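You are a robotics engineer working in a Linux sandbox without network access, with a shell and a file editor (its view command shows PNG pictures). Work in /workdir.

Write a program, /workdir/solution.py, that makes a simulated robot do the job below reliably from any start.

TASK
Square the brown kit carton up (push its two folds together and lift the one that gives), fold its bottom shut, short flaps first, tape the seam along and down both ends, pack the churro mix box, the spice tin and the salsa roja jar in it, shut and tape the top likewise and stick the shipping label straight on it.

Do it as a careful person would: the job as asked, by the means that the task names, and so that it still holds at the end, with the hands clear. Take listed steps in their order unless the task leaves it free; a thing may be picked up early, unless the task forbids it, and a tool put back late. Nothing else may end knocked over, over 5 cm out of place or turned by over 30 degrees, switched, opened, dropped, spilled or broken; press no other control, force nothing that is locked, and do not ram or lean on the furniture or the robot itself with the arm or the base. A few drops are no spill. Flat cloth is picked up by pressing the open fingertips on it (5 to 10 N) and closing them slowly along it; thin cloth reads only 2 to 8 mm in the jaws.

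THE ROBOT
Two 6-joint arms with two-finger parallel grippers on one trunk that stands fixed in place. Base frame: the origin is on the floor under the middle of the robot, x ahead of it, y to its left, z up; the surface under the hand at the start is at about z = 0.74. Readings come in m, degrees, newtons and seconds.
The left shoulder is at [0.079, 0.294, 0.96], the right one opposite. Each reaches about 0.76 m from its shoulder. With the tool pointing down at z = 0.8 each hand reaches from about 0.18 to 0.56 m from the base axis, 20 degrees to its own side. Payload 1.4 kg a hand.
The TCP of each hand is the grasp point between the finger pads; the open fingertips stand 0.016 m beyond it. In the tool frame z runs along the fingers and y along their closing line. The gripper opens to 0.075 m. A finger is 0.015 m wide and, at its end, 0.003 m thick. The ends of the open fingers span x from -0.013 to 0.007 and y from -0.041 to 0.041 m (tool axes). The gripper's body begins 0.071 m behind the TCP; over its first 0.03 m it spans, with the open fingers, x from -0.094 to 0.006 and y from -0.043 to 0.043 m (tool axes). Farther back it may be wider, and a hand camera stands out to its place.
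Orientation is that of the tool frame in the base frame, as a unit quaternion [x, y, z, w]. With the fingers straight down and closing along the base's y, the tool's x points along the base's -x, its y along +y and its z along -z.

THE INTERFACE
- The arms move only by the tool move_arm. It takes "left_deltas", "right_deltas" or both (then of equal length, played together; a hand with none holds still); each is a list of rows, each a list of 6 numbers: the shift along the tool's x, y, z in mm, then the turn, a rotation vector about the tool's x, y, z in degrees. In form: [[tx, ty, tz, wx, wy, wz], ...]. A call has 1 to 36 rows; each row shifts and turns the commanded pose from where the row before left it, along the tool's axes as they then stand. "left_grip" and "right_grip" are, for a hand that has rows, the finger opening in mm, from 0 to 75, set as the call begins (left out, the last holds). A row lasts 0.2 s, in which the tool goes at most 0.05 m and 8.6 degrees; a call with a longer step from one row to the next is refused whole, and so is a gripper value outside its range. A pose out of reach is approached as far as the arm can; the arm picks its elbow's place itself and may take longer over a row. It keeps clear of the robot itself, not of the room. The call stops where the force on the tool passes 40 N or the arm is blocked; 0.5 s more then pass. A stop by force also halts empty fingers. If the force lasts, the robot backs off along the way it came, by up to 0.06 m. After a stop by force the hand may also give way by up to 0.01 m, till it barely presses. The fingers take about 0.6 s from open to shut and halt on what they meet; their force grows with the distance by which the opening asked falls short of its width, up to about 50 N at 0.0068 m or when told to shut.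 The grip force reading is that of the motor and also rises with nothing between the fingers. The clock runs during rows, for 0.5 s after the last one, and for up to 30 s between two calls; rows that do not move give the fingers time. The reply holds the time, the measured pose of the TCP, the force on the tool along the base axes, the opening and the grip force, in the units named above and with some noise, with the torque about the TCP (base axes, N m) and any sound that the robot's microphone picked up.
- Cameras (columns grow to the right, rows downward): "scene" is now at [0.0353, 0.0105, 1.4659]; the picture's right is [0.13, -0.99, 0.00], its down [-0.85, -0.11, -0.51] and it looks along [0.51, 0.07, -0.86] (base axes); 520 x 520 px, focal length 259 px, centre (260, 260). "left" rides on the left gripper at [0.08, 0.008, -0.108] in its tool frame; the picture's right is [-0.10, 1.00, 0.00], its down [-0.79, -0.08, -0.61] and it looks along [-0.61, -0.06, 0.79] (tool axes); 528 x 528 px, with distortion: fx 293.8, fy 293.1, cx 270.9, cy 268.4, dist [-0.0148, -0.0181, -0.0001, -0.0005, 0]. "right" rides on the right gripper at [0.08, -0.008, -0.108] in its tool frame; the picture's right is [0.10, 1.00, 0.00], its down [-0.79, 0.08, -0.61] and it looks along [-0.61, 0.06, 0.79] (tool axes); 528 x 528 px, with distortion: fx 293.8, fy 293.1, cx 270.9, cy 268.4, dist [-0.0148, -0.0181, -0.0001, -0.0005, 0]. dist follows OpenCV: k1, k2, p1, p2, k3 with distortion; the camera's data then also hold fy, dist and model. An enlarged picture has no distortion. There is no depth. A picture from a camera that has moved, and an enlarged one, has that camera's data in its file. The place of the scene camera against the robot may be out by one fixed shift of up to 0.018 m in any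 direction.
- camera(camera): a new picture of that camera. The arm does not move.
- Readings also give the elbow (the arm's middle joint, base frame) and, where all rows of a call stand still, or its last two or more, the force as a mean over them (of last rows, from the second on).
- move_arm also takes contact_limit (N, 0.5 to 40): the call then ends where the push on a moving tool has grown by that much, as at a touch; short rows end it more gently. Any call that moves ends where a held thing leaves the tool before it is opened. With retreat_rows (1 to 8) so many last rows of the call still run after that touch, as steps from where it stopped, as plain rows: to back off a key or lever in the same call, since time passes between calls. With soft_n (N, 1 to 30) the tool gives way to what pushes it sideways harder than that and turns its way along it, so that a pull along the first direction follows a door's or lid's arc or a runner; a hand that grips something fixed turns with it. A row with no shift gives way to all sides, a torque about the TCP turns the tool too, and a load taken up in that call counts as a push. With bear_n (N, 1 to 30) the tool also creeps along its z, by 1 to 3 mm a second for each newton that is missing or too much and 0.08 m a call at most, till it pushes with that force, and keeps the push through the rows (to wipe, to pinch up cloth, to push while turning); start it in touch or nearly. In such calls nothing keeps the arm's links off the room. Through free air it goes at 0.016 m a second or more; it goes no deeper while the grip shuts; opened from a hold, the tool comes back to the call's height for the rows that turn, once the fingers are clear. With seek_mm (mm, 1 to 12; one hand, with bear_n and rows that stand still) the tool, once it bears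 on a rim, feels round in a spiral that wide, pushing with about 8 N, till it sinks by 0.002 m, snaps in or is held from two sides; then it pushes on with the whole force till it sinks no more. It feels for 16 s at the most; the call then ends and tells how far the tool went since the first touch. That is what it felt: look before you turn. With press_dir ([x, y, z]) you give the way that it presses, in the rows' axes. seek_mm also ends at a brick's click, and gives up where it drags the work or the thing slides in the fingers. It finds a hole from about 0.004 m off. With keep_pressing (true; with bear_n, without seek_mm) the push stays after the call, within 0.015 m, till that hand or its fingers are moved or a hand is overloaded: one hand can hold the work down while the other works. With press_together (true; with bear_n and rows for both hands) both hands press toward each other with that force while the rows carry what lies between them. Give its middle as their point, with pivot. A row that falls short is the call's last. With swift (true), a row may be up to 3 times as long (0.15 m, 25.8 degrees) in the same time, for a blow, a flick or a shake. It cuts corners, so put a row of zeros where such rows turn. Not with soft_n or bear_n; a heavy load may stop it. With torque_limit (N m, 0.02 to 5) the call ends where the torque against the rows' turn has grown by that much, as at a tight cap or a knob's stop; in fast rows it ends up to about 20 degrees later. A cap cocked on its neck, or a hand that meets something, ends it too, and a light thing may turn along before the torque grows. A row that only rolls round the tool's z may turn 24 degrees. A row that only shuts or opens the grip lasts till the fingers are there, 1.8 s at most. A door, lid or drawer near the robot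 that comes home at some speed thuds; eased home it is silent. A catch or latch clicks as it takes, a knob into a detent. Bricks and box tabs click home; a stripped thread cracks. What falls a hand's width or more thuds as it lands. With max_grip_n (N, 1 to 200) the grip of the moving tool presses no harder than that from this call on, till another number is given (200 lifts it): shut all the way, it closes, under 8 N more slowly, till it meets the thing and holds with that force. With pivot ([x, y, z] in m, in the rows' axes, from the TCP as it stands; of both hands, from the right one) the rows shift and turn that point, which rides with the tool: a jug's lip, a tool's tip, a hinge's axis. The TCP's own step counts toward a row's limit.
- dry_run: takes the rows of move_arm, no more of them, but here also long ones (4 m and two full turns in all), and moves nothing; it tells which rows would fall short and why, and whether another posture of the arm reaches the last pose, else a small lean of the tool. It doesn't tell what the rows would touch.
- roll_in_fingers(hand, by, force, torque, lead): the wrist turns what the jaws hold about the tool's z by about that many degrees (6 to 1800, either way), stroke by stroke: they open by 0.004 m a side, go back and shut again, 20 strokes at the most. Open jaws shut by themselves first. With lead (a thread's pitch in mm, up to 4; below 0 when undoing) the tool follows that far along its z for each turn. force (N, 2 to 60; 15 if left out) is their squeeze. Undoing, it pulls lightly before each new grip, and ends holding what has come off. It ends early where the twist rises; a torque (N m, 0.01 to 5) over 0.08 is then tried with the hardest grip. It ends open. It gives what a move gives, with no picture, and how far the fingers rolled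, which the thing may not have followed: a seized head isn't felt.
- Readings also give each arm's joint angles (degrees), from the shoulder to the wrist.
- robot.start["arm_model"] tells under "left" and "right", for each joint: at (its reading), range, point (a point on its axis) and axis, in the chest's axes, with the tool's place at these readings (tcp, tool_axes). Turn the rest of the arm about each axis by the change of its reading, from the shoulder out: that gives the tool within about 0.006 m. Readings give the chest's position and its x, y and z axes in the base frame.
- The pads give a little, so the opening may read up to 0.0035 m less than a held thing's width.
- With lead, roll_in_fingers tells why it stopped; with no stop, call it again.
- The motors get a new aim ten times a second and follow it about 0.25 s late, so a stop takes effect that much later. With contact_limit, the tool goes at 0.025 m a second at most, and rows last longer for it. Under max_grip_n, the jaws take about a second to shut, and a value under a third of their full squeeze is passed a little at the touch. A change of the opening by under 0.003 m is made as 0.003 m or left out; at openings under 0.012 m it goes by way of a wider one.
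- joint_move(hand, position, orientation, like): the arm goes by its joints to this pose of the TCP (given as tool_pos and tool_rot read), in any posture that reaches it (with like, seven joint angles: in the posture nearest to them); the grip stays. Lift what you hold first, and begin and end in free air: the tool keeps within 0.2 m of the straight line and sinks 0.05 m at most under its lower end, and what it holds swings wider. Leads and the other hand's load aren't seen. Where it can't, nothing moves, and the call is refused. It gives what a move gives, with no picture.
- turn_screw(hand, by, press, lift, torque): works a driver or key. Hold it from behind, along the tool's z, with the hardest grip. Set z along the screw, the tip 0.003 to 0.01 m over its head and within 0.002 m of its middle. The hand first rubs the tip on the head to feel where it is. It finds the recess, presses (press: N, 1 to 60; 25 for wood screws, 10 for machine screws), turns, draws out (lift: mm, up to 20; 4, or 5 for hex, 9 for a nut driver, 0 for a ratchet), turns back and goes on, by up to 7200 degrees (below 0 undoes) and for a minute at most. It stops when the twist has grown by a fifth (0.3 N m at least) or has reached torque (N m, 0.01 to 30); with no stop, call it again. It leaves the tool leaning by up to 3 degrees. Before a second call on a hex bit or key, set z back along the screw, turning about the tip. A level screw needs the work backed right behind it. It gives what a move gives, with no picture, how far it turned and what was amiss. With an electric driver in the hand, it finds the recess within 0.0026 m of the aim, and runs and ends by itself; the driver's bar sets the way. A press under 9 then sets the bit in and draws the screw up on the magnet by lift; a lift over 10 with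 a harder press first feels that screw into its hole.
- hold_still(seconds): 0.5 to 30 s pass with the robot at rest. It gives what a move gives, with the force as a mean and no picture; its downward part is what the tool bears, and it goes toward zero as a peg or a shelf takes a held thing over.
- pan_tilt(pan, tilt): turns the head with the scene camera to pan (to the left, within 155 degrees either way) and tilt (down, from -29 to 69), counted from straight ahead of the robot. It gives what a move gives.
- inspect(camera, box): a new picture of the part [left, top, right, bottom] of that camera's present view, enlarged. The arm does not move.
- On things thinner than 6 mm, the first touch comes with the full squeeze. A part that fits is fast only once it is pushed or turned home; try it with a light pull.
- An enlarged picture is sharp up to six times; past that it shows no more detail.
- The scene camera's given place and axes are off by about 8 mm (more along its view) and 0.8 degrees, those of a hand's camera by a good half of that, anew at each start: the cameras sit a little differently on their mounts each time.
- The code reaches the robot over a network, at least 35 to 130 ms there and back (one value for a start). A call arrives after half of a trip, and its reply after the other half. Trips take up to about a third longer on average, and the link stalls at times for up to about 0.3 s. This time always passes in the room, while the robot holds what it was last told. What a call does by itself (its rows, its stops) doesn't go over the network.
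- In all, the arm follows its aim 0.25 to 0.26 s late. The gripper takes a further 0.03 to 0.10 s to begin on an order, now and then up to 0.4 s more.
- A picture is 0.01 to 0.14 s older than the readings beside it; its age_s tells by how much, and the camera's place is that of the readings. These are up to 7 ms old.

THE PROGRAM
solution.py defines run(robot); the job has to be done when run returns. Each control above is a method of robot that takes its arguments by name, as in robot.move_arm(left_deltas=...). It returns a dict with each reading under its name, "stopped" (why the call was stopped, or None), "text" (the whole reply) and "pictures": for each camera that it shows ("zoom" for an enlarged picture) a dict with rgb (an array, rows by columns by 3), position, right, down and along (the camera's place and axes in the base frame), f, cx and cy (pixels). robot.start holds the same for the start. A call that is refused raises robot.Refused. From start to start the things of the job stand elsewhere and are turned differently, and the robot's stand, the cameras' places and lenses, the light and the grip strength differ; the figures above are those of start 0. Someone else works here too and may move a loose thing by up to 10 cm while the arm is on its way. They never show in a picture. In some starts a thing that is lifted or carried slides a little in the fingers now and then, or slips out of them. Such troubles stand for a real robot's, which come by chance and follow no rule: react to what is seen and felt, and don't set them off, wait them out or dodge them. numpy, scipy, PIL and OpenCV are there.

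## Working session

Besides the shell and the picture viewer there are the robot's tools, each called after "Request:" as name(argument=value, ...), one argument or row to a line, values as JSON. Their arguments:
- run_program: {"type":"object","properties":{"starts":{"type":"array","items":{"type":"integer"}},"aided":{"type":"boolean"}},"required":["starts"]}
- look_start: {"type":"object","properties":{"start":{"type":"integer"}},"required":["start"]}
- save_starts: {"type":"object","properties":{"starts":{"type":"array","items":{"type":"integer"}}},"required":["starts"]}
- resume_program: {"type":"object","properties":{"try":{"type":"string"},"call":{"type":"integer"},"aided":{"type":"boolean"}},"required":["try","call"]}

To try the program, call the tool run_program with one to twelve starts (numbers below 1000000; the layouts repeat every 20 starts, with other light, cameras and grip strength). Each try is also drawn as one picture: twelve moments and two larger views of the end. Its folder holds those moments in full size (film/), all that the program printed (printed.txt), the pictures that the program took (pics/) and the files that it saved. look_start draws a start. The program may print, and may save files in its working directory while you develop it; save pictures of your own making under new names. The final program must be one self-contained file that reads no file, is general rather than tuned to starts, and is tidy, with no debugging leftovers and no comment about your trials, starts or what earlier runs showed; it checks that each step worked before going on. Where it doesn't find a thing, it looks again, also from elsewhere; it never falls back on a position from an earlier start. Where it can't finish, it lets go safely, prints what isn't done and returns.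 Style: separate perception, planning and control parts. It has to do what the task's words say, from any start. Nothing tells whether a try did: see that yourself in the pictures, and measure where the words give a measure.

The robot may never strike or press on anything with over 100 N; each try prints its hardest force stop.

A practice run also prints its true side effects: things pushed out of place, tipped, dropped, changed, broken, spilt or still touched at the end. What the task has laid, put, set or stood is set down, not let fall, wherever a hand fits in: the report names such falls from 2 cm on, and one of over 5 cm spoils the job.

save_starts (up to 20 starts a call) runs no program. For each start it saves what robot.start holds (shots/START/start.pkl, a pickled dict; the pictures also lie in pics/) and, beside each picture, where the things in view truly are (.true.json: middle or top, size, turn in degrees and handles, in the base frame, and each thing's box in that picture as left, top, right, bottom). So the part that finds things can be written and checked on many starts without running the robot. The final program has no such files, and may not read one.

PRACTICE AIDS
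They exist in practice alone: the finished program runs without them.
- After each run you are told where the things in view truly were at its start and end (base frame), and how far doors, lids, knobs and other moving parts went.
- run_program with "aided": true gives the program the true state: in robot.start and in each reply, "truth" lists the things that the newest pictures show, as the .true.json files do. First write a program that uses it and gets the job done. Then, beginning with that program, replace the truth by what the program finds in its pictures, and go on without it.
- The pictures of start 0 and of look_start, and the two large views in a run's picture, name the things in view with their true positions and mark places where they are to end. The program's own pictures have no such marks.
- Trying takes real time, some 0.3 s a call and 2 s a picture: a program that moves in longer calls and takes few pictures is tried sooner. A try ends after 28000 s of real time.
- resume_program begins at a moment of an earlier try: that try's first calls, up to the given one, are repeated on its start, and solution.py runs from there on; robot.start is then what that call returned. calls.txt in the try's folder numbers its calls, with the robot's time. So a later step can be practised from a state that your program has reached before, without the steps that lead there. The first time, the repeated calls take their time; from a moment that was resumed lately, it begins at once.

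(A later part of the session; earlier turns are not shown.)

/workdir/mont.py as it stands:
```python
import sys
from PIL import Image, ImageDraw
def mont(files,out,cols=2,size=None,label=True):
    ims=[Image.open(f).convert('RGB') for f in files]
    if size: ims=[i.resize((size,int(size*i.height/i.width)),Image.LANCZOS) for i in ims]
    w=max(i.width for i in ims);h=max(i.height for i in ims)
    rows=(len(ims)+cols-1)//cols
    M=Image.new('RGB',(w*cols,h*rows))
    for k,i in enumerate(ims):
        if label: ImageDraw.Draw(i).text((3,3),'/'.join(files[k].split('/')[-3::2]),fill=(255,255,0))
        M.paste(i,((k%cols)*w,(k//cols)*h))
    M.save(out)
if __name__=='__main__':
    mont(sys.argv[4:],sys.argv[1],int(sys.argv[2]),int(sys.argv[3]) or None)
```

View /workdir/m.png

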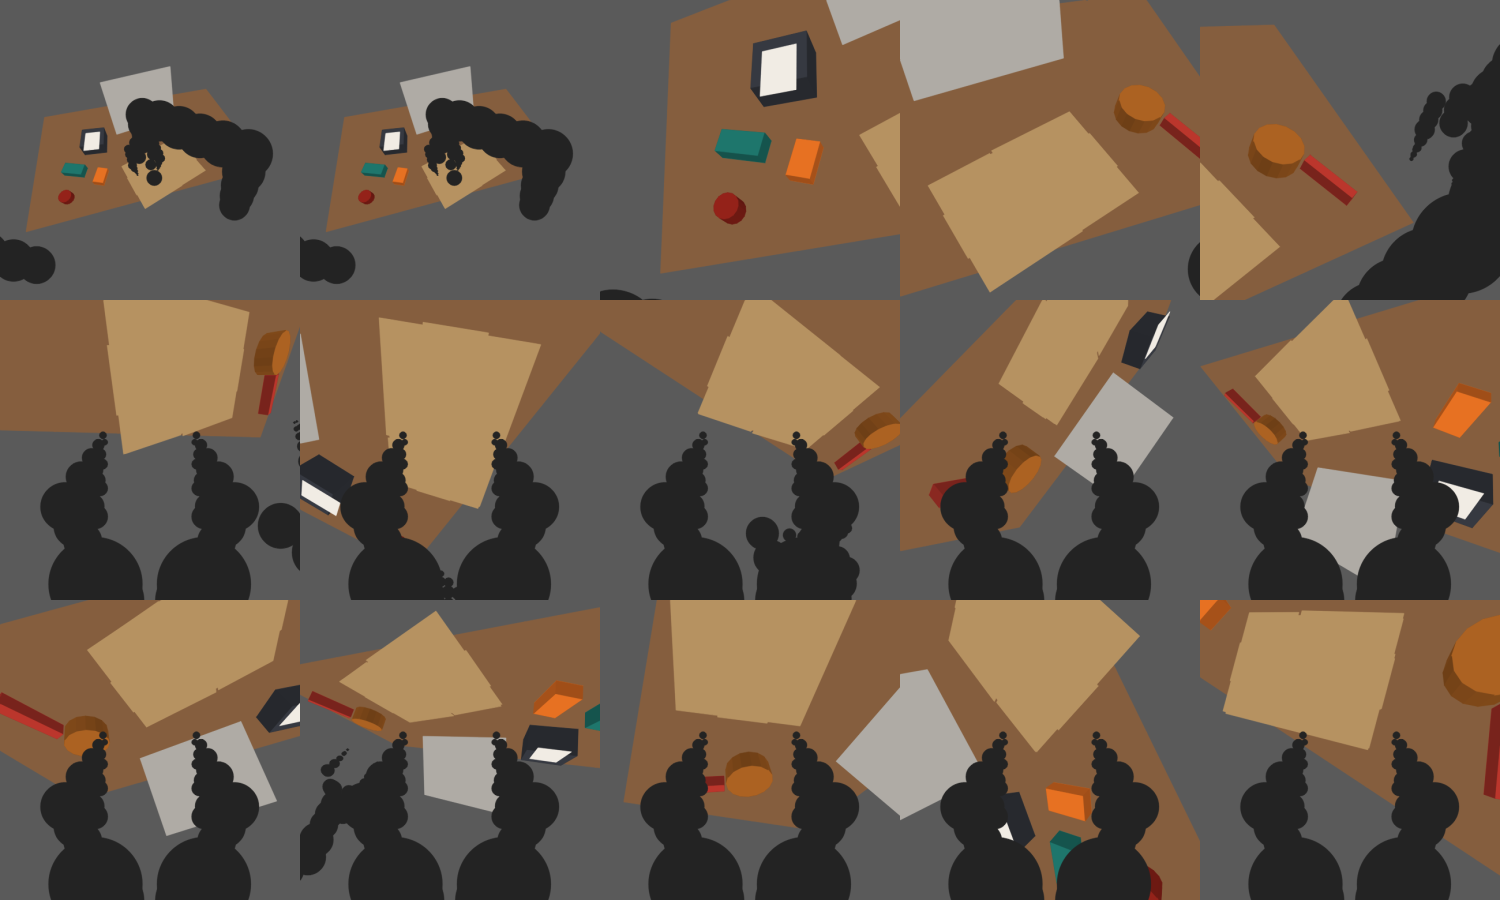

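```bash
cd /workdir && cat dev/e8.py | tail -22; sed 's/np.float64//g' runs/019_start17/log.txt | cut -c1-150; ls runs/019_start17/pics/*.png | tail -5; python mont.py m.png 4 400 $(ls runs/019_start17/pics/*zoom.png | tail -2) $(ls runs/019_start17/pics/*scene.png | tail -2)
```

```text
            if 'left wall' in t['name']: return t['now']
            if 'back wall' in t['name']: return 180-t['now']
    O,e,a=geo();W=.007
    TIP={'left':np.array([-.003,-.002,.016]),'right':np.array([-.003,W/2+.002,.016])}
    def L(h,s,z,lean=45):
        lean*=SG[h];fw=15 if lean>0 else 0
        d=-Z*np.cos(np.radians(lean))+e*np.sin(np.radians(lean));R=rot(e,fw)@frame(d,x=-a)
        return pose(O+e*s+Z*z-R@TIP[h],R)
    def at(h): p=app(g.T[h],TIP[h])-O;return np.array([p@e,p[2]])
    def rep(tag): print(f"{tag} t={g.last['clock']} l={at('left')*1e3} r={at('right')*1e3} F={g.F['left']@e:.1f},{g.F['right']@e:.1f},{g.F['right'][2]:.1f} lw={lw()}")
    np.set_printoptions(precision=1)
    def arc(A,r=.15):
        t=np.radians(A);return L('right',.11+r*np.cos(t),.004+r*np.sin(t))
    base=g.cmd.copy();rep('start')
    for n in [1,1,2,4]:
        t0=time.time()
        for i in range(n): g.read(robot.hold_still(seconds=30))
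        g.pic('scene');rep(f'held {n} real {time.time()-t0:.0f}')
        g.go(right=[arc(A,.165) for A in (100,85,70,60)],left=L('left',-.112,-.004),v=.1);rep('free')
        g.go(right=[arc(A,.158) for A in (70,85,100)]+[base['right']],left=[L('left',-.112,-.004),base['left']],v=.1);rep('again')
    g.go(right=[arc(A,.165) for A in (100,85,70,60)],left=L('left',-.112,-.004),v=.1);rep('free')
    for i in range(3): g.read(robot.hold_still(seconds=30));g.pic('scene');rep('rest')
NOT restored
start t=108.8 l=[-126.1    4. ] r=[ 31.6 138.8] F=-4.6,3.6,2.8 lw=124.0
held 1 real 161 t=139.5 l=[-126.2    4. ] r=[ 31.  138.1] F=-3.6,3.0,3.0 lw=124.9
free t=142.4 l=[-111.7    4.2] r=[185.8 139.2] F=-4.2,-0.9,0.5 lw=77.8
again t=145.2 l=[-117.9    4.1] r=[ 40.  130.5] F=-0.8,6.1,1.9 lw=129.8
held 1 real 126 t=175.8 l=[-118.3    4.1] r=[ 38.8 130.8] F=-1.6,5.8,1.6 lw=130.2
free t=178.7 l=[-112.6    4.4] r=[187.  140.1] F=-3.1,-0.8,-0.1 lw=85.4
again t=181.5 l=[-121.1    4.4] r=[ 35.9 128.8] F=-2.3,5.4,0.8 lw=131.8
held 2 real 373 t=242.7 l=[-121.2    4.1] r=[ 34.5 128.5] F=-2.8,5.6,0.2 lw=132.1
free t=245.6 l=[-111.1    4.6] r=[187.5 140.3] F=-4.4,-0.5,0.3 lw=88.2
again t=248.4 l=[-119.8    4.5] r=[ 37.6 129.5] F=-1.7,4.4,0.4 lw=130.3
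held 4 real 741 t=370.7 l=[-120.5    4.3] r=[ 36.1 129. ] F=-2.6,3.6,1.4 lw=131.5
free t=373.6 l=[-112.3    4.3] r=[186.  141.6] F=-4.0,-1.8,0.4 lw=88.2
again t=376.4 l=[-120.2    4. ] r=[ 36.4 129.3] F=-3.1,6.2,1.2 lw=130.9
free t=379.2 l=[-111.1    4.3] r=[186.4 140.6] F=-5.1,-0.6,0.0 lw=88.2
rest t=409.8 l=[-109.7    4.6] r=[186.8 140. ] F=-3.8,0.4,-0.7 lw=88.2
rest t=440.5 l=[-109.2    4.6] r=[186.9 139.7] F=-3.4,0.6,0.3 lw=88.2
rest t=471.2 l=[-108.7    4.5] r=[187.  139.6] F=-2.7,0.4,0.0 lw=88.2
runs/019_start17/pics/087_scene.png
runs/019_start17/pics/098_scene.png
runs/019_start17/pics/104_scene.png
runs/019_start17/pics/107_scene.png
runs/019_start17/pics/110_scene.pngls: cannot access 'runs/019_start17/pics/*zoom.png': No such file or directory
```

View /workdir/m.png

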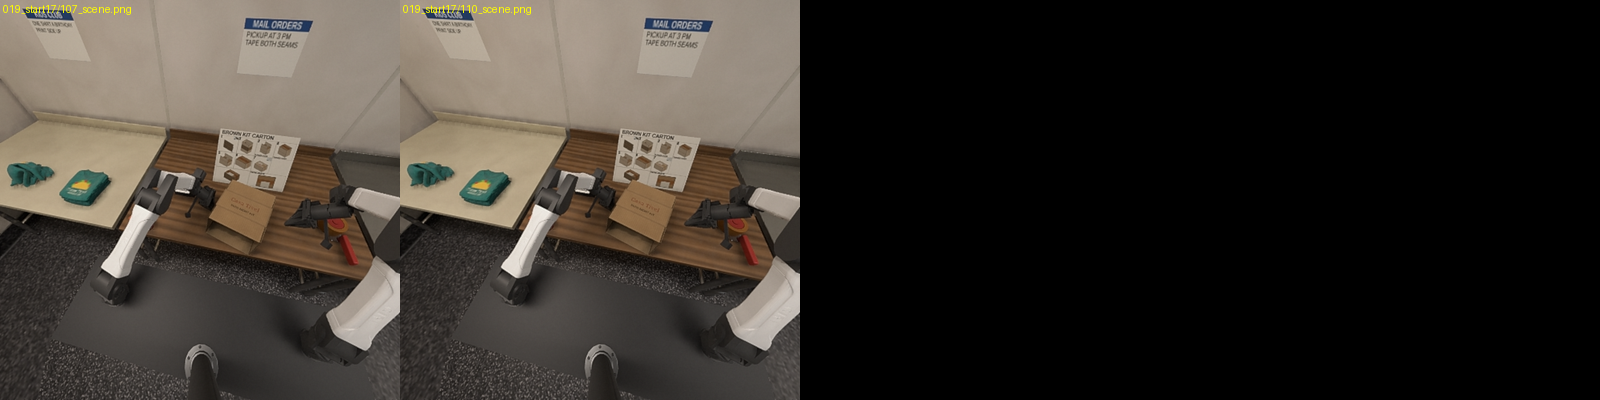

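```bash
cd /workdir && python mont.py m.png 5 380 runs/002_start0/pics/00[4-9]_zoom.png runs/002_start0/pics/01[0-2]_zoom.png; sed 's/np.float64//g' runs/018_start17/log.txt | cut -c1-120
```

```text
restored /workdir/runs/014_start17/state.pkl 59.1
touch l=[-135.2    3.8] r=[284.4   8.6] F=0.3,-0.3,2.4 w=0.0059 lw=2.0
load l=[-105.8    3.7] r=[259.7   8.6] F=-4.1,6.5,3.9 w=0.0056 lw=2.0
lift l=[-104.8    3.7] r=[256.3  39.3] F=-8.2,7.4,-1.0 w=0.0056 lw=2.0
0.042 l=[-104.4    3.5] r=[253.5  46.5] F=-11.2,11.5,0.2 w=0.0055 lw=6.5
  #  C[0.49, -0.06, 0.749] y-100.0 t4 babof=0 batf=0 baw=174 fbof=0 ftf=0 lbof=0 ltf=0 lw=6 rbof=0 rtf=0 rw=6
35 l=[-105.3    3.2] r=[241.6  68.5] F=-8.1,13.9,2.6 w=0.0053 lw=25.0
50 l=[-106.1    3.3] r=[213.4 109.1] F=-7.6,13.6,7.6 w=0.0056 lw=44.7
70 l=[-106.5    3.8] r=[144.6 151.1] F=-4.7,2.9,6.1 w=0.0062 lw=77.7
90 l=[-106.7    3.8] r=[ 92.8 156.6] F=-2.6,1.8,2.6 w=0.0062 lw=97.4
100 l=[-106.7    3.8] r=[ 66.6 151.3] F=-2.5,1.0,2.7 w=0.0062 lw=108.3
110 l=[-108.9    4. ] r=[ 50.3 139.3] F=-3.0,3.7,3.8 w=0.006 lw=122.5
  #  C[0.482, -0.075, 0.749] y-103.0 t4 babof=0 batf=0 baw=58 fbof=1 ftf=0 lbof=0 ltf=2 lw=122 rbof=0 rtf=0 rw=122
held l=[-108.9    4. ] r=[ 48.6 138.7] F=-3.4,3.5,2.3 w=0.006 lw=123.9
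100 l=[-111.2    4.1] r=[ 91.4 157.6] F=0.7,-0.7,-0.9 w=0.006 lw=102.6
90 l=[-111.1    4.2] r=[117.9 161.7] F=-0.6,-0.4,-0.7 w=0.006 lw=92.1
80 l=[-111.1    4.2] r=[146.1 162. ] F=0.5,0.0,0.2 w=0.006 lw=80.2
70 l=[-111.1    4.2] r=[172.7 154.2] F=-0.1,-1.0,0.3 w=0.006 lw=76.6
60 l=[-111.1    4.2] r=[197.7 143.1] F=-0.6,-1.4,0.2 w=0.006 lw=76.6
45 l=[-111.1    4.2] r=[231.4 118.2] F=-1.2,-3.3,0.7 w=0.006 lw=76.6
30 l=[-111.     4.2] r=[256.4  86.2] F=0.1,-2.1,1.6 w=0.006 lw=76.6
  #  C[0.482, -0.075, 0.742] y-103.0 t0 babof=0 batf=0 baw=103 fbof=1 ftf=0 lbof=0 ltf=1 lw=77 rbof=0 rtf=0 rw=77
```

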